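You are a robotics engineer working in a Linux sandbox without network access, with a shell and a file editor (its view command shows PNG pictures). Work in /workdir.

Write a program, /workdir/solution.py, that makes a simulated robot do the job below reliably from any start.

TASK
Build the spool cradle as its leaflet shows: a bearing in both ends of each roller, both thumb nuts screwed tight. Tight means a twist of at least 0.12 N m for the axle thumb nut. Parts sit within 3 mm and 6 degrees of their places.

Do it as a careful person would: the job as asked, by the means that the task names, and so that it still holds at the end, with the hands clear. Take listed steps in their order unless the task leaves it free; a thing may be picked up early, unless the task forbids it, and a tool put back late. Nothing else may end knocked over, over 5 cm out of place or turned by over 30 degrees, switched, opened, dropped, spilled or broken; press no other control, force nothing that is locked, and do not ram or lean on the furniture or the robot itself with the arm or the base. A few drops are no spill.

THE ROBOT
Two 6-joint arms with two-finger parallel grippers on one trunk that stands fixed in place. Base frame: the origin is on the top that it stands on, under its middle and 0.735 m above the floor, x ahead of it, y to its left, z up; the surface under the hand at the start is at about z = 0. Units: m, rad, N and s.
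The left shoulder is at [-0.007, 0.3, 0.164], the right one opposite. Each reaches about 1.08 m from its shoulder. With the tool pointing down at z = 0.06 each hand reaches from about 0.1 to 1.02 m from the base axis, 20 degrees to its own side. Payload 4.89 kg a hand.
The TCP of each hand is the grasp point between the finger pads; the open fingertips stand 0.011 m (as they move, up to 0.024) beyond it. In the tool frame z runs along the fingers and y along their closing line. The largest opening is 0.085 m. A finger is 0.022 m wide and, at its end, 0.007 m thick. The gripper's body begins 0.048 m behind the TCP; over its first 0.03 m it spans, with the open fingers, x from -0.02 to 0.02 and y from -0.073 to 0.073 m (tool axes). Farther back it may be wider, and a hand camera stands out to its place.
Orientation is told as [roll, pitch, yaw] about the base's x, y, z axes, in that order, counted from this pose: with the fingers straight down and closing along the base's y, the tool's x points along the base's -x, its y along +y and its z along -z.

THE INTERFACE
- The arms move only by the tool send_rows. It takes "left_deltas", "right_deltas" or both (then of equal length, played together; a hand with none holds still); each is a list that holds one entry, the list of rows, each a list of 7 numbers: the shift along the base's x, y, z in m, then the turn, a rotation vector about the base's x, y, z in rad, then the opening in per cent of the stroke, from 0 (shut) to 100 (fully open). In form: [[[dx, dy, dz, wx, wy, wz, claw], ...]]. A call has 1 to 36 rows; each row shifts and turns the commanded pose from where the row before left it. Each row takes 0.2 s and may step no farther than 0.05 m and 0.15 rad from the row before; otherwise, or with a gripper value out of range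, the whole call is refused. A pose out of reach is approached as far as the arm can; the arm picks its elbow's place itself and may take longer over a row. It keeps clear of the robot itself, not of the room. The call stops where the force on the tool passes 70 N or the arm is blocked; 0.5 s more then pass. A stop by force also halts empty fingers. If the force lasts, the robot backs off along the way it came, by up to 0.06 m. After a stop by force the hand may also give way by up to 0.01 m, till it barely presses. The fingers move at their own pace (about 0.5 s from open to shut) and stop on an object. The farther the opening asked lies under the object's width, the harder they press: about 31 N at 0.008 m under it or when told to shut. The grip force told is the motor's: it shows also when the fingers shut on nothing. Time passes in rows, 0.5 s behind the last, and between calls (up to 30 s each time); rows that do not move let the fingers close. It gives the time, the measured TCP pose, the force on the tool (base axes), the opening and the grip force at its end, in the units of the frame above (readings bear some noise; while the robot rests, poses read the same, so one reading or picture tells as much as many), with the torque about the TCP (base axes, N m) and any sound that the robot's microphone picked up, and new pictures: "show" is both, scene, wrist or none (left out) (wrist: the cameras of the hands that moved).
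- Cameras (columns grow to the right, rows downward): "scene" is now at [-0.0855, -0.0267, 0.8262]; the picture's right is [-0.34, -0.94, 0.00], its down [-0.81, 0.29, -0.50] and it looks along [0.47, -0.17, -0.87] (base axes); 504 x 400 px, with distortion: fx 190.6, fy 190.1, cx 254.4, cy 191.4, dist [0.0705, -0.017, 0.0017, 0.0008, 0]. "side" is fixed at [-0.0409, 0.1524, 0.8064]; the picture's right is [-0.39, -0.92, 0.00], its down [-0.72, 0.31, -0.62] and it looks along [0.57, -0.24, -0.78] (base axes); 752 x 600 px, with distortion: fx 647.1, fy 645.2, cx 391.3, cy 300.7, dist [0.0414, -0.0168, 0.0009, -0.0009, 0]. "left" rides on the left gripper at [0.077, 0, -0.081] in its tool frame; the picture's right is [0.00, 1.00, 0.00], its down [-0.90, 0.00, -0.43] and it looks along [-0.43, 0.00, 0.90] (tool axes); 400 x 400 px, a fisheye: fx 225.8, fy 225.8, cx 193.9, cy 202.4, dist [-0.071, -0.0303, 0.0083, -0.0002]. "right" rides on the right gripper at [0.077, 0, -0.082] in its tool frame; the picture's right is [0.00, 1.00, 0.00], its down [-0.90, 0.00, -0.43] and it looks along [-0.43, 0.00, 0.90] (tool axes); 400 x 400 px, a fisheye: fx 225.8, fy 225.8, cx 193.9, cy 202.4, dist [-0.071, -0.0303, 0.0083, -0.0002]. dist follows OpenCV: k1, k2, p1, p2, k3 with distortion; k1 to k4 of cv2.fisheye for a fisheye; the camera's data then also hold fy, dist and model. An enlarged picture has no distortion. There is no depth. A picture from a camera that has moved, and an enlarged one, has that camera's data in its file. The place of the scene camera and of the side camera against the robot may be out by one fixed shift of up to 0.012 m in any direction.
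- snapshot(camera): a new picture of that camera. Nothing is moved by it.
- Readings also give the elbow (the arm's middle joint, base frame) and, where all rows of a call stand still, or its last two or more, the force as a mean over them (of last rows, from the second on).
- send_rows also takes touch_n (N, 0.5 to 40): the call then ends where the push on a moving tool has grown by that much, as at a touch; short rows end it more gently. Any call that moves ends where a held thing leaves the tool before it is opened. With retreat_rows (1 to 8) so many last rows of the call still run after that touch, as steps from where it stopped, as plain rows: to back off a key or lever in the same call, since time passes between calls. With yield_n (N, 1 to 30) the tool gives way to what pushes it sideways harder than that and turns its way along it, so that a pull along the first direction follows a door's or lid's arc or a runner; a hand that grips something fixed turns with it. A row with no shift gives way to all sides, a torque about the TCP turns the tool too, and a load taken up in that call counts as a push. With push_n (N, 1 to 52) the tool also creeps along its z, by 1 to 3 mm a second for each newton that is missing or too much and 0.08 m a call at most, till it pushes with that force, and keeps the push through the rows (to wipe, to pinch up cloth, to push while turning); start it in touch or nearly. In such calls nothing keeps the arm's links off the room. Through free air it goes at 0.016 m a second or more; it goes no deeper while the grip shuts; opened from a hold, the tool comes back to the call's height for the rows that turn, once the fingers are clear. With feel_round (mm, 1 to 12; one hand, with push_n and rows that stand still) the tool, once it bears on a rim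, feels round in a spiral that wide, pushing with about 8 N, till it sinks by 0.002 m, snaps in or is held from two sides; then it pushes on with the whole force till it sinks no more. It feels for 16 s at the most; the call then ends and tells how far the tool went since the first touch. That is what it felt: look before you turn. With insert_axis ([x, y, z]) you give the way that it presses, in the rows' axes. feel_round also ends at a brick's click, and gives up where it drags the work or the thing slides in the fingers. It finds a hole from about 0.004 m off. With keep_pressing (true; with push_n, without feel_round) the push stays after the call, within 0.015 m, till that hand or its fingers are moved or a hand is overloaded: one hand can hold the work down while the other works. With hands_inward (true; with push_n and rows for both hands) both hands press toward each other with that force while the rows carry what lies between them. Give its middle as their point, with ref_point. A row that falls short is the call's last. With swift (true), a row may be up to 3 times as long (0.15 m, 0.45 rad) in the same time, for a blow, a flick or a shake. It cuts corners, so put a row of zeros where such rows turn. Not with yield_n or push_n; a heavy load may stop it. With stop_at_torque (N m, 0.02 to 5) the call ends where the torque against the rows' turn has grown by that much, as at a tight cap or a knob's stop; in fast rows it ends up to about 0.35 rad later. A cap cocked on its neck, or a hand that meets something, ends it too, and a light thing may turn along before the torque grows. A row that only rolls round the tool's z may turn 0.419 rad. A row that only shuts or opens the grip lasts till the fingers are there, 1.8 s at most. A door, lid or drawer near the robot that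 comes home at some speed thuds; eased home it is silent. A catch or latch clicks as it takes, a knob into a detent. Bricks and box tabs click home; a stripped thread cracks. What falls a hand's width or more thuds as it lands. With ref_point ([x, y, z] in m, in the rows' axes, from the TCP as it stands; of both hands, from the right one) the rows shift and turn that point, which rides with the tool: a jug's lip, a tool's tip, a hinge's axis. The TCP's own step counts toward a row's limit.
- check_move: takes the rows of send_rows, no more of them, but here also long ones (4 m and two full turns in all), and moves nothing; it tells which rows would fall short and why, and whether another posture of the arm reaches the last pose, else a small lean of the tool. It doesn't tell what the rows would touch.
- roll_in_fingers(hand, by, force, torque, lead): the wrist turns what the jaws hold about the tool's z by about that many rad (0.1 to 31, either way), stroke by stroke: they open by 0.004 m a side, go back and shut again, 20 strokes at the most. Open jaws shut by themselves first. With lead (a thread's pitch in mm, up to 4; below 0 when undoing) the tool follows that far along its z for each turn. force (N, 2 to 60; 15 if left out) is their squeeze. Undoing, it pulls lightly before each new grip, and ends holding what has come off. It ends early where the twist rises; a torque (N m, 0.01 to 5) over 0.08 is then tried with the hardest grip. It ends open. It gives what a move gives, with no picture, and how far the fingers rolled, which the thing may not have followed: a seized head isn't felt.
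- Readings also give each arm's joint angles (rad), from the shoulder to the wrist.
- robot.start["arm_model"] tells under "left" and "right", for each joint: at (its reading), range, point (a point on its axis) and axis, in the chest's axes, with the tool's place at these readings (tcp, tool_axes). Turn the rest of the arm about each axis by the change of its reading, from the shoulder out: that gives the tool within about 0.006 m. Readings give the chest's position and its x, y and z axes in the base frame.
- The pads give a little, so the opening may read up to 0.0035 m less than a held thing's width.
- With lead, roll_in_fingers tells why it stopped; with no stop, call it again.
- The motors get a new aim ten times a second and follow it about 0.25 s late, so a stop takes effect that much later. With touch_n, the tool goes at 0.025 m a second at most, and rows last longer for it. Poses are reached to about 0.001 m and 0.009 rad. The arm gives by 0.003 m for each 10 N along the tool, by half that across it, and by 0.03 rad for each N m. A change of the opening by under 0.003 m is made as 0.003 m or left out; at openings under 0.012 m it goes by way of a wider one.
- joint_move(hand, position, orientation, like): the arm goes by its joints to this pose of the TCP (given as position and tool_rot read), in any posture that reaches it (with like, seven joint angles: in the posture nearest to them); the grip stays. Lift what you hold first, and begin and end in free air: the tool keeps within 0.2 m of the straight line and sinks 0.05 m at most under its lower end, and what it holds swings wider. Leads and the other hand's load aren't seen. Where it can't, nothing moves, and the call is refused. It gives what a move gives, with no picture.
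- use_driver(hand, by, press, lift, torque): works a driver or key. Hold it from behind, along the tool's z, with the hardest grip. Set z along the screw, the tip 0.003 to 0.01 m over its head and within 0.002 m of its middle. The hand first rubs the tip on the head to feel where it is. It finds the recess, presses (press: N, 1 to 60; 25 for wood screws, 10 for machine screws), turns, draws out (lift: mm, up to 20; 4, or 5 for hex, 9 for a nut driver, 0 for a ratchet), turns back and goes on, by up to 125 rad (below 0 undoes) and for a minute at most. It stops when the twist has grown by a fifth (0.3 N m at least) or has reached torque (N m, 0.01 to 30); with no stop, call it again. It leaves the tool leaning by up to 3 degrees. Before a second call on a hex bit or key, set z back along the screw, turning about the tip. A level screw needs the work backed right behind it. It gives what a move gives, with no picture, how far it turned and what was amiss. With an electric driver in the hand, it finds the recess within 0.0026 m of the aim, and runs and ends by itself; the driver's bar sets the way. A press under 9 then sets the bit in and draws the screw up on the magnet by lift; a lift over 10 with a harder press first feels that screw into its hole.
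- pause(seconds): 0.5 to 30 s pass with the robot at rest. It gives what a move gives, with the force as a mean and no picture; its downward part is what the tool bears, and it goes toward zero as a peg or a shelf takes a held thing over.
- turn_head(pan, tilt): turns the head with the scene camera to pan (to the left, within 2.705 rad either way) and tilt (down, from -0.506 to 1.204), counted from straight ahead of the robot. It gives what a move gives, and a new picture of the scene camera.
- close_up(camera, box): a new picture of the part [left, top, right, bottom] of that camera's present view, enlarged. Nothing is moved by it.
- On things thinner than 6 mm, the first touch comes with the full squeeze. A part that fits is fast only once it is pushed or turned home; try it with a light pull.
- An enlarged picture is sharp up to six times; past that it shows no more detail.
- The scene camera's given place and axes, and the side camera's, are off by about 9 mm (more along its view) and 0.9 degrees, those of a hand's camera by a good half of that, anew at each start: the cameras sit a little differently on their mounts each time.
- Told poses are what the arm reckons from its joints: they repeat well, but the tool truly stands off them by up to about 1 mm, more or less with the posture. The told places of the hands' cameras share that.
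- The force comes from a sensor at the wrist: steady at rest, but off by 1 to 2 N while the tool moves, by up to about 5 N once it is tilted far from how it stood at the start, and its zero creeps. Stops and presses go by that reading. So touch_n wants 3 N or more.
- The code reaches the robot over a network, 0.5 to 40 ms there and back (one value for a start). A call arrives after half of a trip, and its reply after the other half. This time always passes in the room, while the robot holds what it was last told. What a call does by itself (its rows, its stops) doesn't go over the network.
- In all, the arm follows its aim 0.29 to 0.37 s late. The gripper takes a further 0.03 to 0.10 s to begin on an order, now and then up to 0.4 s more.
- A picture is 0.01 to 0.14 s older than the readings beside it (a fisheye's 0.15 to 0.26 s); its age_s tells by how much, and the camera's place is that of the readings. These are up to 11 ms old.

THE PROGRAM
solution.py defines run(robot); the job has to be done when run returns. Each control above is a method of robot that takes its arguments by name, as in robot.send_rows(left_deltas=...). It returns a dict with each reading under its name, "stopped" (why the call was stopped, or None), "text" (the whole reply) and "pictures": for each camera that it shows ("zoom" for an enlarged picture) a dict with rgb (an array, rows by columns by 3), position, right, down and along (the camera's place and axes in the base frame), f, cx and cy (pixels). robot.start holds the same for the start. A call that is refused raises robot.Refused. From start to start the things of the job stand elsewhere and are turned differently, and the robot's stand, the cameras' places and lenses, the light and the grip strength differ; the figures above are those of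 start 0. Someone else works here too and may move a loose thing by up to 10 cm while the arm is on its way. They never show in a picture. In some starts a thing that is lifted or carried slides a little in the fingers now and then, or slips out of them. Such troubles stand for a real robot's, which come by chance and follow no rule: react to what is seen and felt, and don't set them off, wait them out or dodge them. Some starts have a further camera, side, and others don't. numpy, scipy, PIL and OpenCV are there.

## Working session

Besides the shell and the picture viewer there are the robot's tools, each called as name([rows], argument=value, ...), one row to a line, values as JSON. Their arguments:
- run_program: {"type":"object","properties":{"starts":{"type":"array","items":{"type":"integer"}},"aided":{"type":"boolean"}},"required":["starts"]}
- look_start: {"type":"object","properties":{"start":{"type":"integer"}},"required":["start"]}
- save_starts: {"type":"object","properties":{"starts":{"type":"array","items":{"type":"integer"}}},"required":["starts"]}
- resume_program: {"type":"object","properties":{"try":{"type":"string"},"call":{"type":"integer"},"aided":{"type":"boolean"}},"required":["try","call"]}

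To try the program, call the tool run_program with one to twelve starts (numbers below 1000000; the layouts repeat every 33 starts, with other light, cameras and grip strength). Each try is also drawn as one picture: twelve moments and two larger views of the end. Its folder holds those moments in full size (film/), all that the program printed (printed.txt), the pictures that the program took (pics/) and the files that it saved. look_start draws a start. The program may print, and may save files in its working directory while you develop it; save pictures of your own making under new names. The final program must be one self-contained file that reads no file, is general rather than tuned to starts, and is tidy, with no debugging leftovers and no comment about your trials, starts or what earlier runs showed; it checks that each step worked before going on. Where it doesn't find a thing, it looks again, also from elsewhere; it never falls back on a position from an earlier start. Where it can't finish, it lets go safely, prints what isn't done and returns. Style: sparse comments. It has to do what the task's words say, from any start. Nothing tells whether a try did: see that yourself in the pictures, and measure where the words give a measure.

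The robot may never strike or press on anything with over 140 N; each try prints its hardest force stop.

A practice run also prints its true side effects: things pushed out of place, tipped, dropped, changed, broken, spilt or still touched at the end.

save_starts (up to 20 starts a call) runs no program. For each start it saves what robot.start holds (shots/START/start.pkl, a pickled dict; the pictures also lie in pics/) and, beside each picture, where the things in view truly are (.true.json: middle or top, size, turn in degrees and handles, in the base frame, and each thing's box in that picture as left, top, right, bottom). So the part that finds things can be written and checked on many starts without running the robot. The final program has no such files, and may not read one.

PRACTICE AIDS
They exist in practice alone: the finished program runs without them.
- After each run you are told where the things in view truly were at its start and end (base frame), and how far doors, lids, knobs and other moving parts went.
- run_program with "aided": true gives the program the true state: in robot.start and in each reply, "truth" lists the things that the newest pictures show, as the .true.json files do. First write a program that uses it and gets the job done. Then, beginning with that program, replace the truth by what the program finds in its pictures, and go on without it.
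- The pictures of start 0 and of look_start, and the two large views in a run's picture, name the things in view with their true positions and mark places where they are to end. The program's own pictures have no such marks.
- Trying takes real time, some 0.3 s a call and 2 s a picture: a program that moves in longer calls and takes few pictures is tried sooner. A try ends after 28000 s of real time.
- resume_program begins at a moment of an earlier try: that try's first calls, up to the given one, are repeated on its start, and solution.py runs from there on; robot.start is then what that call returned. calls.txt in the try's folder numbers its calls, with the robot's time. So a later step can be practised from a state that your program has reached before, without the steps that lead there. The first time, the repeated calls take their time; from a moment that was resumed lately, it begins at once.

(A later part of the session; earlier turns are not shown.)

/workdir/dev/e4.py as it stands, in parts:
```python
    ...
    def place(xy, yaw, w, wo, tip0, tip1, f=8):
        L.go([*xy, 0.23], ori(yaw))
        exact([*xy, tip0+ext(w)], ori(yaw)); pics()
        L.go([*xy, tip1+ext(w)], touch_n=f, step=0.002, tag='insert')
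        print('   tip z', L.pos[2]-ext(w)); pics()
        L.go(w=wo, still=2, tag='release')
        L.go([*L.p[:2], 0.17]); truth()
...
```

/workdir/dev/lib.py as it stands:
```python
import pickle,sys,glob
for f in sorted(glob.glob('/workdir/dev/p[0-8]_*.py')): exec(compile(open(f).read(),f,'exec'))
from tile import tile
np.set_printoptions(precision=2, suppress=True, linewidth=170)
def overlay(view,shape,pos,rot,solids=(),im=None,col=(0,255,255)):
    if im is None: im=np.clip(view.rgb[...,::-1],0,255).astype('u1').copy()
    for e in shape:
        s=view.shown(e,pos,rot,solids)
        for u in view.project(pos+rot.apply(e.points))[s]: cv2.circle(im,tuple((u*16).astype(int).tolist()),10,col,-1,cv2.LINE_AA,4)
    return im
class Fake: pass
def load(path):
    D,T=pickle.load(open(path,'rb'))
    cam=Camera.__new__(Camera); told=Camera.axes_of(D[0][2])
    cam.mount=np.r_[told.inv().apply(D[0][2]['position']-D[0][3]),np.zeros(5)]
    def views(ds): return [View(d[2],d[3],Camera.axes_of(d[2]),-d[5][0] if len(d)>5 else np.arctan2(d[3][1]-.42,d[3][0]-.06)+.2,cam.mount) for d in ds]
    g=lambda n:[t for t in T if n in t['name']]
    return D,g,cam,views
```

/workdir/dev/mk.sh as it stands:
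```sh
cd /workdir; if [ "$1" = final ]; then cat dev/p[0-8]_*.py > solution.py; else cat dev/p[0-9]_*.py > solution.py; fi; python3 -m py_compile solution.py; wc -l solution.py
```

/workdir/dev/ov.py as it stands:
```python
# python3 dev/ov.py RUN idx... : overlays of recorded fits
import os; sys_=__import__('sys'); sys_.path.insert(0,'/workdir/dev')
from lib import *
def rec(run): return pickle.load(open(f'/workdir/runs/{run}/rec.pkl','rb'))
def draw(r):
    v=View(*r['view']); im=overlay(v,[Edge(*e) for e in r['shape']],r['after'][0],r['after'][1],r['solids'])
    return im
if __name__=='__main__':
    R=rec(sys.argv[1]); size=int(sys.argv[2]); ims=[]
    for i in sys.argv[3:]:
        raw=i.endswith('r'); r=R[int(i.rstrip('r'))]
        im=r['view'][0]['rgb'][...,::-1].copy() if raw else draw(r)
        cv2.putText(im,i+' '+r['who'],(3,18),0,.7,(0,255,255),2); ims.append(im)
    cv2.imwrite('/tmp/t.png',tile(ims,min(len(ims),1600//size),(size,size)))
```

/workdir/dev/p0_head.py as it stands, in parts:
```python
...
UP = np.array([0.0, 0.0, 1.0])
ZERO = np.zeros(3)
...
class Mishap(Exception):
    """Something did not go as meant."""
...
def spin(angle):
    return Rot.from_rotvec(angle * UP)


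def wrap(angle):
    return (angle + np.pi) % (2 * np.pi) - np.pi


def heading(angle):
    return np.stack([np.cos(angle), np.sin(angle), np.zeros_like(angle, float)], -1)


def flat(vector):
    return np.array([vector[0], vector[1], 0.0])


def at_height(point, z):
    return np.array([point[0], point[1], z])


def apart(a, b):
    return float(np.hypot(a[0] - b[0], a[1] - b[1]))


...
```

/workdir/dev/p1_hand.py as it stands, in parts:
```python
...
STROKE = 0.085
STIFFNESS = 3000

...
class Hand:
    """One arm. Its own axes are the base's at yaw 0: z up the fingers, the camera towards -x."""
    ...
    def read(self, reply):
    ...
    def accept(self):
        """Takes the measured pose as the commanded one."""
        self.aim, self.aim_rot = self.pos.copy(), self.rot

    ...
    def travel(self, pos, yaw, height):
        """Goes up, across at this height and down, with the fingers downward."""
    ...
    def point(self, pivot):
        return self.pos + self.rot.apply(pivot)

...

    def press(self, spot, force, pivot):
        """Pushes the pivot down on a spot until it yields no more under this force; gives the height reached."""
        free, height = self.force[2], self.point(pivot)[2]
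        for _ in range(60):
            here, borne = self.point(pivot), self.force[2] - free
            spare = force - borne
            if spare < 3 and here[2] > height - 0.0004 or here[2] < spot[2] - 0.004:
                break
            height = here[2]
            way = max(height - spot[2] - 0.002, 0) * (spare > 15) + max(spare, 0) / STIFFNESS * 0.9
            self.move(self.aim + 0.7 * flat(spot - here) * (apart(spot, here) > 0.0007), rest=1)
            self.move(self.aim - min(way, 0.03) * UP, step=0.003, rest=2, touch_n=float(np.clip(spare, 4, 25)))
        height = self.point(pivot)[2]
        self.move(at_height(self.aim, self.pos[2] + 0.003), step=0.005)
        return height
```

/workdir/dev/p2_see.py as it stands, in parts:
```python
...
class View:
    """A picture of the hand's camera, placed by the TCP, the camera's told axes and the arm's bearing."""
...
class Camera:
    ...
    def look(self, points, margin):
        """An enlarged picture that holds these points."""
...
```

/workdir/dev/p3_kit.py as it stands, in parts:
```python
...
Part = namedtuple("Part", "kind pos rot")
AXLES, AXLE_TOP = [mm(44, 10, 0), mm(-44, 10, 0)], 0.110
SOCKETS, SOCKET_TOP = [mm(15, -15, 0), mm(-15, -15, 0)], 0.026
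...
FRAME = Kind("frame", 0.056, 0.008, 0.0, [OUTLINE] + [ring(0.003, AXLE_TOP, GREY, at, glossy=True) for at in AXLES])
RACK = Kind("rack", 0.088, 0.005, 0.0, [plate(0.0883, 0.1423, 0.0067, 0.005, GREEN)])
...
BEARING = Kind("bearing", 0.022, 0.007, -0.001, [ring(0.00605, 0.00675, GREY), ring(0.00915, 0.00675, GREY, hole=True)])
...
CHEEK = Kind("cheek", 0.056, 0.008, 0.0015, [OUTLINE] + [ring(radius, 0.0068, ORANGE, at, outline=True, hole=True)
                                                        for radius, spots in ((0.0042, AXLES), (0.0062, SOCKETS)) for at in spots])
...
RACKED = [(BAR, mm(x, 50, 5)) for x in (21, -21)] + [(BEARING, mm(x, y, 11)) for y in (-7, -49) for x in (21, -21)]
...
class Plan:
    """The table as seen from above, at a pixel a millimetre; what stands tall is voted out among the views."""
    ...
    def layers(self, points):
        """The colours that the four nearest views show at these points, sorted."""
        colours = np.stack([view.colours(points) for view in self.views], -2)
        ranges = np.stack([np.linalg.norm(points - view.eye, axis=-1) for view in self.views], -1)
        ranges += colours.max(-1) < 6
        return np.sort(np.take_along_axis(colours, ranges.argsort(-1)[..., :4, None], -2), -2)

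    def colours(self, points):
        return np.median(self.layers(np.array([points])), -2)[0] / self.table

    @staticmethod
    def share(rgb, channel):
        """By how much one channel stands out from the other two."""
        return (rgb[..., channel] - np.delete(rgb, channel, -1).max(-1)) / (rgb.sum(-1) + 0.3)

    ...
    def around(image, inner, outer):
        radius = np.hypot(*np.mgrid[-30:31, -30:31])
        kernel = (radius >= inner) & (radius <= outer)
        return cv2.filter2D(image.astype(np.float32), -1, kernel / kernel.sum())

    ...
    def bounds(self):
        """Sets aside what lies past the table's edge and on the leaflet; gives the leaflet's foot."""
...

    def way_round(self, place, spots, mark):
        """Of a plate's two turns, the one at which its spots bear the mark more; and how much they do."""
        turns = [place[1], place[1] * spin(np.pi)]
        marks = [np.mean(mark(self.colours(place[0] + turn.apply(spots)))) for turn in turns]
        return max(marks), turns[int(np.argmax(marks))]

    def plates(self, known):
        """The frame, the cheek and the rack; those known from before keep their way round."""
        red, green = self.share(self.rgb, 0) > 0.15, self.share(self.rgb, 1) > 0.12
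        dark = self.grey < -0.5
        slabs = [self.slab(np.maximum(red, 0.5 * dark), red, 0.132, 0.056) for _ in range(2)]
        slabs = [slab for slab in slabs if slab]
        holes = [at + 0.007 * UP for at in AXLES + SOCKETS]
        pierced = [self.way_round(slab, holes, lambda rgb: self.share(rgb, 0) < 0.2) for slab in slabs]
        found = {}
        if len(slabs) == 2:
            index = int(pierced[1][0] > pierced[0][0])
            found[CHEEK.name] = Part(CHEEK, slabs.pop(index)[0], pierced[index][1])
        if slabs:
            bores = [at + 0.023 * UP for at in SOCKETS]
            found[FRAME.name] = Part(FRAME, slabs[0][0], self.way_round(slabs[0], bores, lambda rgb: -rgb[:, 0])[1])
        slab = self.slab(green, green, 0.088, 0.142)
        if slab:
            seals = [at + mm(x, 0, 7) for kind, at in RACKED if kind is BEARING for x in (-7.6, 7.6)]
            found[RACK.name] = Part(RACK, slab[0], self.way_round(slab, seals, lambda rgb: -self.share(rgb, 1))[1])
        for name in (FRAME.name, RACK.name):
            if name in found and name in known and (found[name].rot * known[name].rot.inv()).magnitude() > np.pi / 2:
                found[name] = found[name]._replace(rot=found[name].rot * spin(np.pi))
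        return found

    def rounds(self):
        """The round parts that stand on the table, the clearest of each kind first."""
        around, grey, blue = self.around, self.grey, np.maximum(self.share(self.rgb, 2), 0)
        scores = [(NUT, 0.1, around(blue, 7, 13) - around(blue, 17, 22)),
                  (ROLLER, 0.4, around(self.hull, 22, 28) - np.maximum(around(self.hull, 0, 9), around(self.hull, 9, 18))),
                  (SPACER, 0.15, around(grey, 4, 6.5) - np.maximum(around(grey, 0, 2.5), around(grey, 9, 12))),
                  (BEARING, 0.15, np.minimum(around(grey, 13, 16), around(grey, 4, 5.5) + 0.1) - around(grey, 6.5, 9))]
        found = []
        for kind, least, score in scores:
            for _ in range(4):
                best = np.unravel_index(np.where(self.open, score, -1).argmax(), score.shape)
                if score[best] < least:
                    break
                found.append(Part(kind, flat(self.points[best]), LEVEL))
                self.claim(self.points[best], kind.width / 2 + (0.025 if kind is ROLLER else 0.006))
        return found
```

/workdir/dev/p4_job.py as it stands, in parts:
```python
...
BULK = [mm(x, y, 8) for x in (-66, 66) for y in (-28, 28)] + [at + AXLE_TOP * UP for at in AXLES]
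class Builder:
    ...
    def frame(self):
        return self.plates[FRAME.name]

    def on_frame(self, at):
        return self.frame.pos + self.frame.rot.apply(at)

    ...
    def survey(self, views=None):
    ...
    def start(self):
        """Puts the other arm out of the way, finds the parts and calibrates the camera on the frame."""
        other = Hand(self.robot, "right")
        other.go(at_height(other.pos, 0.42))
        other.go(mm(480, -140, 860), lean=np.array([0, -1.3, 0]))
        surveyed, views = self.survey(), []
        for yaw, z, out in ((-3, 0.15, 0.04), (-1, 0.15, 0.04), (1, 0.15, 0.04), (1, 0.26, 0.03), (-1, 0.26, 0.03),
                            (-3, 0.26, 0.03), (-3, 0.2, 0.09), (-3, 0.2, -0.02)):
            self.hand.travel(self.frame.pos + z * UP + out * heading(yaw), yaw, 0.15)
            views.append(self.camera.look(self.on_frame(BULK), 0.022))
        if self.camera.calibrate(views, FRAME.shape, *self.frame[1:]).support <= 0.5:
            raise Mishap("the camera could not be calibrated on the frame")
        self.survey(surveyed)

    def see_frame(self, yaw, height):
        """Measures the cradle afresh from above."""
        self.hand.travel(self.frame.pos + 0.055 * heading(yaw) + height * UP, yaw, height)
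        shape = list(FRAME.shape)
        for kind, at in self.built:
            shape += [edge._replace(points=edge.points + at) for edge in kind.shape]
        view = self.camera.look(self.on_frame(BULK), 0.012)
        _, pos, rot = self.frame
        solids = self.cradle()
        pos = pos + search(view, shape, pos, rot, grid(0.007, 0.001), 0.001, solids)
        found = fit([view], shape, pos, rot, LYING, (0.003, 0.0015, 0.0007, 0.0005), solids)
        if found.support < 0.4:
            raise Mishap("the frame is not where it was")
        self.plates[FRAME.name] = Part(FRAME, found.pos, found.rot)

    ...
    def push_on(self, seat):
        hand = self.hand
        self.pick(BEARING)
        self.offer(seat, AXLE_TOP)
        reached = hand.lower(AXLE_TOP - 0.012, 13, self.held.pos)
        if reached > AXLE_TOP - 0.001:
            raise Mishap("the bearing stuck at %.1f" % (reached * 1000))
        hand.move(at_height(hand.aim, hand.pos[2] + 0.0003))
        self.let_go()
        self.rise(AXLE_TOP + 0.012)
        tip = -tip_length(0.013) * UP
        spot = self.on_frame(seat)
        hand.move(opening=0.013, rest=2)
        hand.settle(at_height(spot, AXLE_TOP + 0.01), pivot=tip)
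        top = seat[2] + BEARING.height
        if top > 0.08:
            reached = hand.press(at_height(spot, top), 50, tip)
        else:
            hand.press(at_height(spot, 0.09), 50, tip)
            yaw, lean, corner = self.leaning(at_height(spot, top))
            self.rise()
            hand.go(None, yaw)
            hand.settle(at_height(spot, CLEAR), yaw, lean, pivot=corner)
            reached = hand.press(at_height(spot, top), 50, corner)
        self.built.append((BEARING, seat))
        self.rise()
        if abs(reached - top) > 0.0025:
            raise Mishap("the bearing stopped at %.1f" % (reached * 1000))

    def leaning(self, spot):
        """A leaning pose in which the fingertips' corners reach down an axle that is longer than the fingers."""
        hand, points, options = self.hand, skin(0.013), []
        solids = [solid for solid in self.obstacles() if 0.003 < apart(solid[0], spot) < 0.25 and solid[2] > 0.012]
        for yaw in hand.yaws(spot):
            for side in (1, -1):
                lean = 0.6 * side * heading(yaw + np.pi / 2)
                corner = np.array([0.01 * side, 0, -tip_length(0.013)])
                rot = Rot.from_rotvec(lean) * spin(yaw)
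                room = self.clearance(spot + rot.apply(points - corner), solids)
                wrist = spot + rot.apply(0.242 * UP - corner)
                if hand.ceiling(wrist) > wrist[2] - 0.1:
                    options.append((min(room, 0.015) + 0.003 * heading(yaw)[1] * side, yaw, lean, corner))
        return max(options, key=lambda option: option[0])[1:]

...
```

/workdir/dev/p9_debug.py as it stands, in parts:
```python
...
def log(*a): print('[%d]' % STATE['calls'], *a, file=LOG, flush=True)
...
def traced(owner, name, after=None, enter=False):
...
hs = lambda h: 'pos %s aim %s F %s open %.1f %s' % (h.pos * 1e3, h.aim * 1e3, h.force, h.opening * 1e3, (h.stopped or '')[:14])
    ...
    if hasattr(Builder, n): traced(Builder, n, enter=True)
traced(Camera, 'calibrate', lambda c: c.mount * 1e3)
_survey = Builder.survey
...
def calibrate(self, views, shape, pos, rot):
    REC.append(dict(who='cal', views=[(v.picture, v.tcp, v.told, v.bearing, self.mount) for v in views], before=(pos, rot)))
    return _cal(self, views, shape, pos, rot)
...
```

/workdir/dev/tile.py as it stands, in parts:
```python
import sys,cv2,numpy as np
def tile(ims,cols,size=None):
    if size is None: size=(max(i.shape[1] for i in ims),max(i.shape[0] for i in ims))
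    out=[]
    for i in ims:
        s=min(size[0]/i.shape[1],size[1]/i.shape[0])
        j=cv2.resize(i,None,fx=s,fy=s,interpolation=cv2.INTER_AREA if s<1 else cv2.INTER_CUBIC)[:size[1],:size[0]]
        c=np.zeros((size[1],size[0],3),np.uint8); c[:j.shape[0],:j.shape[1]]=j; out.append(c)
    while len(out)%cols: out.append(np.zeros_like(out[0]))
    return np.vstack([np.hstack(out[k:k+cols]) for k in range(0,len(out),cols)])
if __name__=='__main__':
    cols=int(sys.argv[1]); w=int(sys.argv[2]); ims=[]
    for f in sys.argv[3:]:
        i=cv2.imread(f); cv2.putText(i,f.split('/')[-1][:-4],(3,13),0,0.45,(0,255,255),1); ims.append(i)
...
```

```bash
cd /workdir/dev; cat > t9.py <<'E'
from lib import *
from ov import rec
ims=[]
def show(p,name):
    im=np.clip(p.rgb[...,::-1]*110,0,255).astype('u1')
    ims.append(im[::-1].copy())
for s in (7,3):
    D,g,cam,views=load(f'/workdir/runs/011_start{s}/data.pkl')
    show(Plan(views(D[:6])),s)
R=rec('014_start1')
for r in R:
    if r['who']=='survey': show(Plan([View(*v) for v in r['views']]),0)
cv2.imwrite('/tmp/t.png',np.vstack([np.hstack(ims[:2]),np.hstack(ims[2:])]))
E
python3 t9.py
```

```text
(no output)
```

View /tmp/t.png

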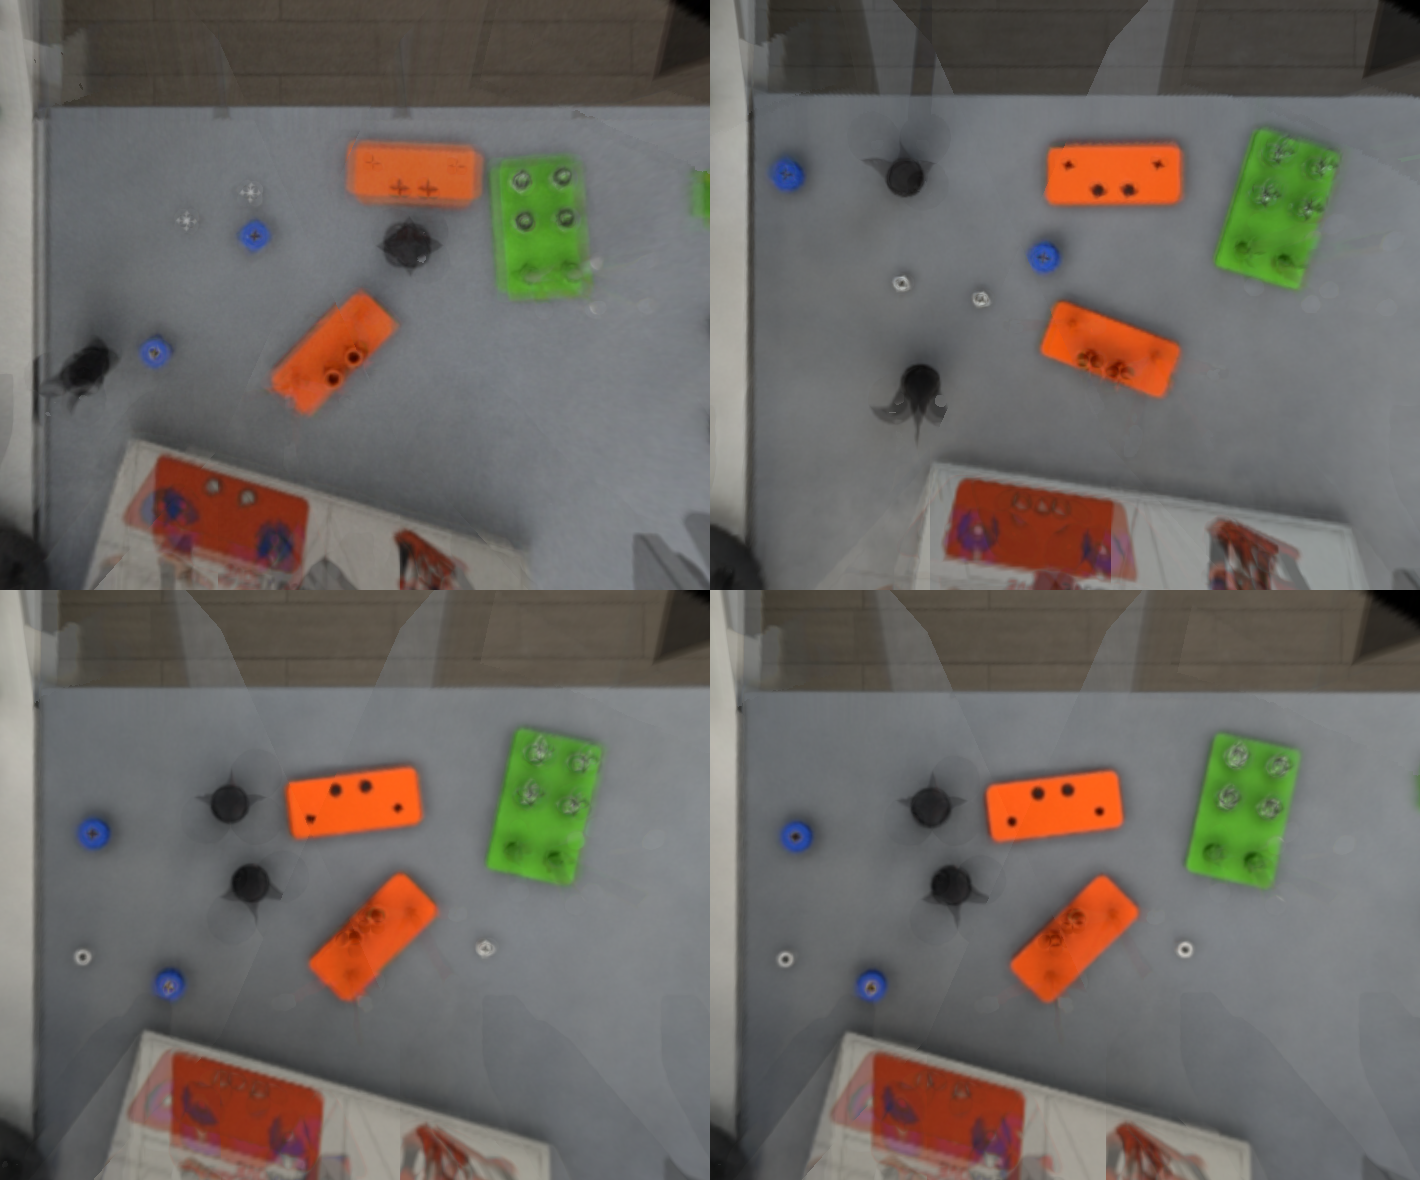

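```bash
cd /workdir/dev; python3 - <<'E'
import re
s=open('p3_kit.py').read()
a=s.index('    def way_round'); b=s.index('    def rounds')
s=s[:a]+'''    def way_round(self, place, spots, mark):
        """Of a plate's two turns, the one at which its spots are marked more; and how much they are."""
        mark = cv2.dilate(mark.astype(np.float32), np.ones((9, 9)))
        turns, marks = [place[1], place[1] * spin(np.pi)], []
        for turn in turns:
            pixels = np.round((place[0] + turn.apply(spots) - self.points[0, 0])[:, :2] * 1000).astype(int)
            marks.append(mark[tuple(np.clip(pixels[:, ::-1], 0, np.array(mark.shape) - 1).T)].mean())
        return max(marks), turns[int(np.argmax(marks))]

    def plates(self, known):
        """The frame, the cheek and the rack; those known from before keep their way round."""
        red, green = self.share(self.rgb, 0) > 0.15, self.share(self.rgb, 1) > 0.12
        slabs = [self.slab(np.maximum(red, 0.5 * (self.grey < -0.5)), red, 0.132, 0.056) for _ in range(2)]
        slabs = [slab for slab in slabs if slab]
        glow = np.log(self.rgb[..., 0] + 0.2)
        holes = self.around(glow, 7, 10) - self.around(glow, 0, 3)
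        pierced = [self.way_round(slab, AXLES, holes) for slab in slabs]
        self.pierced = [round(float(p[0]), 2) for p in pierced]
        found = {}
        if len(slabs) == 2:
            index = int(pierced[1][0] > pierced[0][0])
            slab = slabs.pop(index)
            found[CHEEK.name] = Part(CHEEK, slab[0], self.way_round(slab, AXLES + SOCKETS, holes)[1])
        if slabs:
            found[FRAME.name] = Part(FRAME, slabs[0][0], self.way_round(slabs[0], SOCKETS, -self.around(glow, 0, 7))[1])
        slab = self.slab(green, green, 0.088, 0.142)
        if slab:
            spots = [at for kind, at in RACKED if kind is BEARING]
            found[RACK.name] = Part(RACK, slab[0], self.way_round(slab, spots, -self.around(self.share(self.rgb, 1), 0, 10))[1])
        for name in (FRAME.name, RACK.name):
            if name in found and name in known and (found[name].rot * known[name].rot.inv()).magnitude() > np.pi / 2:
                found[name] = found[name]._replace(rot=found[name].rot * spin(np.pi))
        return found

'''+s[b:]
s=s.replace('''    def colours(self, points):
        return np.median(self.layers(np.array([points])), -2)[0] / self.table

''','')
open('p3_kit.py','w').write(s)
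E
cat > t9.py <<'E'
from lib import *
from ov import rec
import glob
def rep(name,views,T):
    p=Plan(views); lf=p.bounds(); P=p.plates({}); R=p.rounds()
    g=lambda n:[t for t in T if n in t['name']]
    print(name,p.pierced,end='')
    for n,q in P.items():
        t=g('cradle '+n if n!='rack' else n)
        if t: t=t[0]; print('  ',n,((q.pos-flat(t['centre']))[:2]*1e3).round(),round(np.degrees(wrap(q.rot.as_rotvec()[2]-np.radians(t['yaw'])))),end='')
    print('  ',' '.join('%s:%d'%(q.kind.name[:3],round(min([apart(q.pos,t['centre']) for t in g({'roller':'flanged','bearing':'sealed'}.get(q.kind.name,q.kind.name))]+[.999])*1e3)) for q in R))
if len(sys.argv)<2:
  for s in (7,3,4):
    D,T=pickle.load(open(f'/workdir/runs/011_start{s}/data.pkl','rb'))
    D,g,cam,views=load(f'/workdir/runs/011_start{s}/data.pkl')
    rep(s,views(D[:6]),T)
for f in sorted(glob.glob('/workdir/runs/%s*/rec.pkl'%(sys.argv[1] if len(sys.argv)>1 else ''))):
    for r in pickle.load(open(f,'rb')):
        if r['who']=='survey': rep(f.split('/')[-2],[View(*v) for v in r['views']],list(r['truth'].values()))
E
python3 t9.py; cat e8.py | head -80
```

```text
7 [0.05, 0.05]   cheek [ -82. -185.] 48   frame [ 81. 182.] -46   rack [-9. -2.] -4   thu:2 thu:3 rol:3 rol:2 bea:516 bea:509 bea:485 bea:503
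3 [0.12, 0.52]   cheek [12.  6.] -1   frame [10.  4.] -1   rack [12.  4.] -2   thu:11 thu:12 rol:11 rol:13 spa:11 spa:12 bea:494 bea:489 bea:491 bea:487
4 [0.16, 0.83]   cheek [-6.  3.] -1   frame [-5.  2.] 1   rack [-6.  3.] 0   thu:7 thu:7 rol:6 rol:6 spa:7 spa:5 bea:459 bea:510 bea:583 bea:467
012_start1 [0.75, 0.11]   cheek [6. 3.] 2   frame [6. 2.] 3   rack [7. 3.] 0   thu:5 thu:7 rol:8 rol:8 spa:7 spa:8 bea:481
012_start1 [0.11, 0.84]   cheek [-2. -1.] -1   frame [-2.  0.] -3   rack [-3. -1.] 0   thu:3 thu:1 rol:2 rol:2 spa:2 spa:1
014_start1 [0.74, 0.1]   cheek [6. 3.] 2   frame [6. 2.] 3   rack [7. 3.] 0   thu:6 thu:6 rol:8 rol:8 spa:6 spa:7 bea:480
014_start1 [0.11, 0.85]   cheek [-4. -1.] 2   frame [-4.  0.] -3   rack [-3. -1.] 0   thu:3 thu:2 rol:2 rol:2 spa:2 spa:2


import pickle
np.set_printoptions(precision=3, suppress=True, linewidth=160)
def run(robot):
    L, R = Hand(robot, 'left'), Hand(robot, 'right')
    T = {}
    def note(r):
        for t in r.get('truth', []):
            T[(t['name'], tuple(t['centre']))] = t
    note(robot.start)
    R.move(at_height(R.pos, 0.42)); ok = R.move(np.array([0.48, -0.14, 0.86]), lean=np.array([0, -1.3, 0]), rest=2)
    print('right', ok, R.pos, R.joints)
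    D = []
    fish = robot.start['pictures']['left']
    def zoom(name, X, rad):
        pic = dict(fish); A = L.rot*Rot.from_euler('xyz', robot.start['left_tool_rot']).inv()
        pic['position'] = L.pos + A.apply(fish['position']-robot.start['left_position'])
        for k in ('right', 'down', 'along'): pic[k] = A.apply(fish[k])
        X = np.array(X, float)
        uv = View(pic, np.zeros(6)).project(X + rad*np.array([[1,0,0],[-1,0,0],[0,1,0],[0,-1,0]]) @ L.rot.as_matrix().T)
        box = np.clip(np.r_[uv.min(0), uv.max(0)], 0, 400)
        r = robot.close_up(camera='left', box=[float(b) for b in box]); note(r)
        if len(D) == 7: print(list(r))
        D.append((name, X, r['pictures']['zoom'], L.pos, L.rot.as_rotvec(), L.joints))
    for x, y in ((0.58, -0.05), (0.4, -0.05), (0.22, -0.05), (0.22, -0.21), (0.4, -0.21), (0.58, -0.21)):
        L.move(np.array([x, y, 0.25]), -np.pi/2, ZERO, rest=3, show='wrist'); note(L.reply)
        if apart(L.pos, L.aim) > 0.002: print('short', L.pos, L.aim); L.accept()
        D.append(('fish', None, L.reply['pictures']['left'], L.pos, L.rot.as_rotvec(), L.joints))
    c = flat([t['centre'] for (m, _), t in T.items() if 'cheek' in m][0])
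    if abs(c[0] - 0.504) < 0.001 or abs(c[0] - 0.482) < 0.001:
        for z in (0.27, 0.16):
            for yaw in (-3, -2, -1, 0, 1, 0, -1, -2, -3):
                L.move(c + z*UP, yaw, rest=3); zoom('cheek', c, 0.085)
        for a in (0, 1.57, 3.14, 4.71, 0):
            L.move(c + 0.2*UP + 0.08*heading(a), -1.57, rest=3); zoom('cheek', c, 0.085)
            robot.pause(seconds=2); zoom('cheek', c, 0.085)
    pickle.dump((D, list(T.values())), open('data.pkl', 'wb'))
    L.move(np.array([0.4, -0.1, 0.2]), -np.pi/2)
    for p in ([0.16, -0.24, 0.03], [0.15, -0.2, 0.03], [0.18, -0.28, 0.03], [0.16, -0.24, 0.25], [0.4, -0.2, 0.33], [0.3, -0.2, 0.33]):
        out = []
        for yaw in (-3.3, -2.4, -1.57, -0.8, 0, 0.8, 1.5):
            d = np.array(p) - L.aim; t = yaw - L.yaw
            out.append(int('every' in robot.check_move(left_deltas=[[[d[0], d[1], 0, 0, 0, t/2, 100], [0, 0, 0, 0, 0, t/2, 100], [0, 0, d[2], 0, 0, 0, 100]]])['text']))
        if abs(c[0] - 0.504) < 0.001: print(p, out)
```

```bash
cd /workdir/dev; python3 - <<'E'
s=open('p1_hand.py').read()
a=s.index('    def press(self')
s=s[:a]+'''    def press(self, spot, pivot, home=True):
        """Pushes the pivot down to a spot, or home where something seats there; gives the height reached."""
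        free, height, steered = self.force[2], np.inf, ZERO
        for _ in range(15):
            here, borne = self.point(pivot), self.force[2] - free
            left, sank, height = here[2] - spot[2], height - here[2], here[2]
            seated = left < 0.002 and sank < 0.0008
            if left < -0.003 or (seated if home else left < 0.003) or (borne > PUSH - 4 and sank < 0.001):
                break
            wish = steered + 0.7 * flat(spot - here) * (apart(spot, here) > 0.001)
            wish = np.clip(wish, -0.004, 0.004)
            way = min(max(left, 0) + 0.004 * home, 0.03)
            self.move(self.aim + wish - steered - way * UP, step=0.004, rest=2, touch_n=float(np.clip(PUSH - borne, 4, 35)))
            steered = wish
        height = self.point(pivot)[2]
        self.unload(free)
        return height

    def unload(self, free):
        """Eases off until the hand no longer pushes."""
        for _ in range(4):
            self.move(self.aim + (max(self.force[2] - free, 0) / STIFFNESS + 0.003) * UP, step=0.008, rest=2)
            if self.force[2] - free < 3:
                break
        self.accept()


'''
s=s.replace('STIFFNESS = 3000','STIFFNESS = 2400\nPUSH = 54')
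open('p1_hand.py','w').write(s)
s=open('p4_job.py').read()
s=s.replace('reached = hand.press(at_height(spot, top), 50, tip)','reached = hand.press(at_height(spot, top), tip)')
s=s.replace('hand.press(at_height(spot, 0.09), 50, tip)','hand.press(at_height(spot, 0.085), tip, home=False)')
s=s.replace('reached = hand.press(at_height(spot, top), 50, corner)','reached = hand.press(at_height(spot, top), corner)')
s=s.replace('''min(room, 0.015) + 0.003 * heading(yaw)[1] * side, yaw''','''min(room, 0.015) + 0.003 * heading(yaw)[1] * side + 0.004 * side, yaw''')
a=s.index('        surveyed, views = self.survey(), []'); b=s.index('    def see_frame')
s=s[:a]+'''        surveyed = self.survey()
        for _ in range(3):
            views = []
            for yaw, z, out in ((-3, 0.15, 0.04), (-1, 0.15, 0.04), (1, 0.15, 0.04), (1, 0.26, 0.03), (-1, 0.26, 0.03),
                                (-3, 0.26, 0.03), (-3, 0.2, 0.09), (-3, 0.2, -0.02)):
                self.hand.travel(self.frame.pos + z * UP + out * heading(yaw), yaw, 0.15)
                views.append(self.camera.look(self.on_frame(BULK), 0.022))
            pos, rot, support = self.camera.calibrate(views, FRAME.shape, *self.frame[1:])
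            self.plates = {}
            self.survey(surveyed if support > 0.5 else None)
            if support > 0.5 and apart(pos, self.frame.pos) < 0.01 and (rot * self.frame.rot.inv()).magnitude() < 0.2:
                self.plates[FRAME.name] = Part(FRAME, pos, rot)
                return
        raise Mishap("the camera could not be calibrated on the frame")

'''+s[b:]
open('p4_job.py','w').write(s)
s=open('p9_debug.py').read()
s=s.replace("traced(Camera, 'calibrate'","""_move = Hand.move
def move(self, *a, **k):
    r = _move(self, *a, **k)
    if sys._getframe(1).f_code.co_name in ('press', 'tighten', 'screw_on'): log('       m', k, hs(self), 'T', self.torque * 1e3)
    return r
Hand.move = move
traced(Camera, 'calibrate'""")
open('p9_debug.py','w').write(s)
E
sh mk.sh
```

```text
997 solution.py
```

run_program(starts=[1], aided=true)

```text
start 1: the program ran to its end; ended at 225 s after 151 calls; force stops 0; side effects: none; picture: runs/015_start1/film.png
truly, at the start (base frame, m): cradle frame middle [0.456, -0.16, 0.055], turned -135.0 degrees; sealed roller bearing middle [0.656, 0.012, 0.015], turned 168.0 degrees; sealed roller bearing middle [0.615, 0.021, 0.015], turned 168.0 degrees; sealed roller bearing middle [0.647, -0.029, 0.015], turned 168.0 degrees; sealed roller bearing middle [0.606, -0.02, 0.015], turned 168.0 degrees; flanged roller middle [0.333, -0.108, 0.036], turned -117.0 degrees; axle spacer middle [0.567, -0.17, 0.004], turned -30.0 degrees; brace bar middle [0.635, -0.083, 0.051], turned 168.0 degrees; flanged roller middle [0.312, -0.028, 0.036], turned 169.0 degrees; axle spacer middle [0.167, -0.181, 0.004], turned 98.0 degrees; brace bar middle [0.594, -0.075, 0.051], turned 168.0 degrees; cradle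 cheek middle [0.436, -0.027, 0.004], turned -173.0 degrees; axle thumb nut middle [0.179, -0.058, 0.007], turned 76.0 degrees; axle thumb nut middle [0.253, -0.206, 0.007], turned 168.0 degrees; spool cradle leaflet middle [0.404, -0.403, 0.133], turned 164.0 degrees; bearing rack middle [0.625, -0.031, 0.011], turned 168.0 degrees
truly, at the end (base frame, m): cradle frame middle [0.459, -0.161, 0.055], turned -135.0 degrees; sealed roller bearing middle [0.656, 0.012, 0.015], turned 168.0 degrees; sealed roller bearing middle [0.615, 0.021, 0.015], turned 168.0 degrees; sealed roller bearing middle [0.498, -0.137, 0.015], turned 119.0 degrees; sealed roller bearing middle [0.435, -0.199, 0.015], turned 132.0 degrees; flanged roller middle [0.333, -0.108, 0.036], turned -117.0 degrees; axle spacer middle [0.567, -0.17, 0.004], turned -30.0 degrees; brace bar middle [0.459, -0.139, 0.054], turned 111.0 degrees; flanged roller middle [0.312, -0.028, 0.036], turned 169.0 degrees; axle spacer middle [0.167, -0.181, 0.004], turned 98.0 degrees; brace bar middle [0.438, -0.16, 0.054], turned 83.0 degrees; cradle cheek middle [0.436, -0.027, 0.004], turned -173.0 degrees; axle thumb nut middle [0.179, -0.058, 0.007], turned 76.0 degrees; axle thumb nut middle [0.253, -0.206, 0.007], turned 168.0 degrees; spool cradle leaflet middle [0.404, -0.403, 0.133], turned 164.0 degrees; bearing rack middle [0.625, -0.031, 0.011], turned 168.0 degrees
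Not done: the roller is not where it was
```

```bash
cd /workdir; sed -n '28,200p' runs/015_start1/log.txt | cut -c1-200 | grep -v -e roomiest -e "fit.* see "; grep " fit.* see " runs/015_start1/log.txt | tail -2
```

```text
[67]      fit 11 see_frame moved [-0.7 -0.1  0. ] [0.  0.  0.3] support 0.85 
[67]    see_frame -2.5621 0.2092 -> None (frame [ 455.6 -160.2    0. ] lean[-0. -0.] yaw-135.4)
[70]      fit 12 see_held moved [-3.7 -2.5 -4. ] [ 0.  -0.1  0. ] support 0.73 ('hand [  0.2   0.  -81.2] z 29.9', [([0.457, -0.139, 0.076], 0)])
[70]    see_held -> None (brace bar [  0.3   0.  -81.2] lean[0. 0.] yaw89.7) open 11.6
[71]    settle [ 455.7 -139.    29. ] -2.5621 -> None pos [ 456.  -138.5  110.2] aim [ 455.9 -138.9  110.2] F [-0.3 -0.4  0.4] open 11.6 
[72]    lower 0.0050 8 [  0.3   0.  -81.2] -> 0.0077 pos [ 456.3 -138.7   88.9] aim [ 455.9 -138.9   86.2] F [-1.3  0.8  7.5] open 11.6 
[75] >> push_on [44. 10. 11.]
[80]    lower 0.0337 5 -> 0.0337 pos [606.3 -20.7  33.7] aim [605.7 -20.6  33.5] F [-0.7 -0.1  0.5] open 34.5 
[83]    settle [605.7 -20.3  33.7] -> None pos [605.3 -20.6  33.9] aim [605.7 -20.3  33.7] F [0.2 0.3 0.7] open 34.5 
[85]      fit 15 see_held moved [-1.6  2.2  3.3] [ 0. -0. -0.] support 1.00 ('hand [ -0.3  -0.1 -22.6] z 11.3', [([0.606, -0.02, 0.015], 0)])
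[85]    see_held -> None (bearing [ -0.3  -0.  -22.6] lean[0. 0.] yaw56.4) open 22.0
[88]      fit 16 see_frame moved [0.9 0.4 0. ] [ 0.   0.  -0.4] support 0.95 
[88]    see_frame -1.5999 0.1517 -> None (frame [ 456.4 -159.8    0. ] lean[-0. -0.] yaw-135.8)
[91]      fit 17 see_held moved [-0.1 -0.6 -0.6] [ 0.  -0.1  0. ] support 1.00 ('hand [ -0.2  -0.1 -22.7] z 113.6', [([0.433, -0.197, 0.117], 0)])
[91]    see_held -> None (bearing [ -0.2  -0.  -22.7] lean[0. 0.] yaw56.4) open 22.0
[92]    settle [ 431.9 -197.6  113. ] -1.5999 -> None pos [ 431.8 -197.6  135.3] aim [ 431.9 -197.8  135.7] F [-0.5  0.3 -0.3] open 22.0 
[93]    lower 0.0980 13 [ -0.2  -0.  -22.7] -> 0.1065 pos [ 432.1 -198.3  129.2] aim [ 431.9 -197.8  129.2] F [-0.7 -0.1  0.2] open 22.0 stopped in row
[100]    settle [ 431.9 -197.6  120. ] -> None pos [ 432.1 -197.1  144.5] aim [ 431.9 -197.6  143.7] F [ 0.3 -0.6 -0.4] open 12.7 
[101]        m {'step': 0.004, 'rest': 2, 'touch_n': 35.0} pos [ 432.6 -197.8  130.1] aim [ 431.9 -197.6  113.7] F [-3.5  3.8 32.5] open 13.7  T [100. 110.  20.]
[102]        m {'step': 0.004, 'rest': 2, 'touch_n': 21.1} pos [ 432.4 -197.7  102.4] aim [ 431.9 -197.6   92.3] F [-1.9  1.3 19.6] open 13.3  T [-10. -20.   0.]
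[103]    press [ 431.9 -197.6   85. ] [ -0.   -0.  -23.7] -> 0.0787 pos [ 431.8 -196.7  103.8] aim [ 431.8 -196.7  103.8] F [-0.2  0.3  0.3] open 12.7 
[103]    leaning [ 431.9 -197.6   18. ] -> [-1.5987, [599.8 -16.7   0. ], [ 10.    0.  -23.7]] 
[107]    settle [ 431.9 -197.6  128. ] -1.5987 [599.8 -16.7   0. ] -> None pos [ 432.1 -202.6  153.8] aim [ 431.7 -202.7  153.2] F [0.1 2.4 1.7] open 12.7 
[108]        m {'step': 0.004, 'rest': 2, 'touch_n': 35.0} pos [ 432.1 -202.6  123.6] aim [ 431.7 -202.7  123.2] F [-0.7  2.2  1.5] open 12.7  T [-400.  -60. -120.]
[109]        m {'step': 0.004, 'rest': 2, 'touch_n': 35.0} pos [ 432.4 -203.   101.3] aim [ 431.7 -202.7   93.2] F [-2.1  5.5 21.4] open 12.7  T [-230.   50.  -60.]
[110]        m {'step': 0.004, 'rest': 2, 'touch_n': 34.3} pos [ 432.3 -203.2   70.9] aim [ 431.7 -202.7   63.2] F [-0.4  3.2 19.9] open 12.7  T [-350.  -40. -120.]
[111]        m {'step': 0.004, 'rest': 2, 'touch_n': 35.0} pos [ 432.4 -203.8   44.3] aim [ 431.7 -202.7   33.2] F [-1.9  5.4 28.9] open 13.3  T [-340.  -60.  -80.]
[112]        m {'step': 0.004, 'rest': 2, 'touch_n': 26.8} pos [ 432.5 -203.9   44.1] aim [ 431.1 -202.    28.1] F [-3.   5.4 39.8] open 13.3  T [-230.   20.  -40.]
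[113]    press [ 431.9 -197.6   18. ] [ 10.    0.  -23.7] -> 0.0189 pos [ 431.3 -202.1   47.3] aim [ 431.3 -202.1   47.3] F [-0.1  2.3  2.4] open 12.7 
[114] >> push_on [-44.  10.  11.]
[119]    lower 0.0337 5 -> 0.0337 pos [646.5 -29.3  33.7] aim [646.3 -29.6  33.8] F [-0.9 -0.4  0.8] open 34.1 
[121]    settle [646.6 -29.4  33.7] -> None pos [646.5 -29.3  33.7] aim [646.6 -29.4  33.7] F [-0.8 -0.3  0.6] open 34.1 
[123]      fit 20 see_held moved [-0.   0.2  0.3] [ 0.2 -0.1 -0. ] support 1.00 ('hand [ -0.3  -0.1 -22.5] z 11.3', [([0.647, -0.029, 0.015], 0)])
[123]    see_held -> None (bearing [ -0.3  -0.  -22.5] lean[0. 0.] yaw100.5) open 22.0
[126]      fit 21 see_frame moved [-0.6  0.   0. ] [0.  0.  0.6] support 0.86 
[126]    see_frame -2.5203 0.1517 -> None (frame [ 456.8 -160.8    0. ] lean[-0. -0.] yaw-135.1)
[129]      fit 22 see_held moved [1.4 1.  2.1] [ 0.1 -0.3  0. ] support 1.00 ('hand [ -0.5  -0.  -21.9] z 114.6', [([0.496, -0.136, 0.118], 0)])
[129]    see_held -> None (bearing [ -0.5  -0.  -21.9] lean[0. 0.] yaw100.5) open 21.6
[130]    settle [ 495.  -136.8  113. ] -2.5203 -> None pos [ 495.  -137.2  134.3] aim [ 494.7 -137.1  134.9] F [-0.1 -0.1  0.3] open 21.6 
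[131]    lower 0.0980 13 [ -0.5  -0.  -21.9] -> 0.1061 pos [ 495.6 -137.5  128. ] aim [ 494.7 -137.1  128. ] F [-0.1  0.5 -0.2] open 21.6 stopped in row
[136]    settle [ 495.  -136.8  120. ] -> None pos [ 495.3 -137.2  144.5] aim [ 495.  -136.8  143.7] F [-0.5 -0.7  0.4] open 13.7 
[137]        m {'step': 0.004, 'rest': 2, 'touch_n': 35.0} pos [ 496.1 -137.6  124.6] aim [ 495.  -136.8  113.7] F [-2.1  0.3 19.8] open 9.6  T [ 60. -10.  10.]
[138]        m {'step': 0.004, 'rest': 2, 'touch_n': 34.599999999999994} pos [ 495.9 -137.7  108.5] aim [ 494.2 -136.    97.8] F [ 0.2 -0.3 19. ] open 9.6  T [130. -20.   0.]
[139]      @ send_rows {} ['stopped in row 4 (left hand): the held thing left the tool; the commanded pose is now the measured one'] [0.4948, -0.1359, 0.1096] [-0.3, -0.7, 0.3] [0.11, -0.04, -0.01] 0.
[139]    press [ 495.  -136.8   85. ] [ -0.   -0.  -23.7] -> 0.0848 pos [ 494.8 -135.9  109.6] aim [ 494.8 -135.9  109.6] F [-0.3 -0.7  0.3] open 13.3 stopped in row
[139]    leaning [ 495.  -136.8   18. ] -> [0.0972, [-58.2 597.2   0. ], [ 10.    0.  -23.7]] 
[142]    settle [ 495.  -136.8  128. ] 0.0972 [-58.2 597.2   0. ] -> None pos [ 499.7 -136.1  153.9] aim [ 500.1 -136.3  153.2] F [ 1.6 -0.4  1.3] open 13.3 
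[143]        m {'step': 0.004, 'rest': 2, 'touch_n': 35.0} pos [ 499.8 -136.3  123.3] aim [ 500.1 -136.3  123.2] F [ 1.4 -0.4  1.8] open 13.3  T [ 80.  80. -30.]
[144]        m {'step': 0.004, 'rest': 2, 'touch_n': 35.0} pos [ 500.  -136.7  101.6] aim [ 500.1 -136.3   93.2] F [-2.7  1.2 21.5] open 13.7  T [ 240.  280. -120.]
[145]        m {'step': 0.004, 'rest': 2, 'touch_n': 33.8} pos [ 500.5 -136.9   71.6] aim [ 500.1 -136.3   63.2] F [-0.7  1.3 21.3] open 13.7  T [170. 200. -70.]
[146]        m {'step': 0.004, 'rest': 2, 'touch_n': 34.0} pos [ 501.  -137.1   43.8] aim [ 500.1 -136.3   33.2] F [-1.5  0.2 27.8] open 14.0  T [100. 340. -50.]
[147]        m {'step': 0.004, 'rest': 2, 'touch_n': 27.5} pos [ 501.1 -137.2   43.6] aim [ 499.5 -135.6   28.6] F [-2.   0.1 38.1] open 14.0  T [ 250.  370. -130.]
[148]    press [ 495.  -136.8   18. ] [ 10.    0.  -23.7] -> 0.0184 pos [ 499.  -135.7   47. ] aim [ 499.  -135.7   47. ] F [ 1.1 -0.7  1.4] open 13.3 
[149] >> set_in roller [44. 10. 11.] 0.1100
[151] !! the roller is not where it was
[120]      fit 19 see moved [0. 0. 0.] [0. 0. 0.] support 0.92 
[151]      fit 23 see moved [-0.2 -0.4  0. ] [0. 0. 0.] support 0.28 
```

```bash
cd /workdir/dev; python3 ov.py 015_start1 500 23r 23; cp /tmp/t.png /tmp/t0.png; python3 - <<'E'
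from lib import *
D,T=pickle.load(open('/workdir/runs/009_start3/data.pkl','rb'))
print([(d[0],len(d)) for d in D])
ims=[]
for f in sorted(glob.glob('/workdir/runs/009_start*/data.pkl')):
    D,T=pickle.load(open(f,'rb'))
    for d in D:
        if 'roller' in d[0] and 'sealed' not in d[0] or 'flange' in d[0]:
            ims.append(d[2]['rgb'][...,::-1].copy()); break
cv2.imwrite('/tmp/t1.png',tile(ims,6,(250,250)))
a=cv2.imread('/tmp/t0.png'); b=cv2.imread('/tmp/t1.png'); W=max(a.shape[1],b.shape[1])
cv2.imwrite('/tmp/t.png',np.vstack([np.pad(x,((0,0),(0,W-x.shape[1]),(0,0))) for x in (a,b)]))
E
```

```text
[('fish', 5), ('survey', 5), ('fish', 5), ('survey', 5), ('cheek', 5), ('cheek', 5), ('cheek', 5), ('cheek', 5), ('cheek', 5), ('cheek', 5), ('frame', 5), ('spacer', 5), ('spacer', 5), ('nut', 5), ('nut', 5), ('roller', 5), ('roller', 5), ('roller', 5), ('roller', 5), ('roller', 5), ('roller', 5), ('rack', 5), ('bearing', 5), ('bar', 5)]
```

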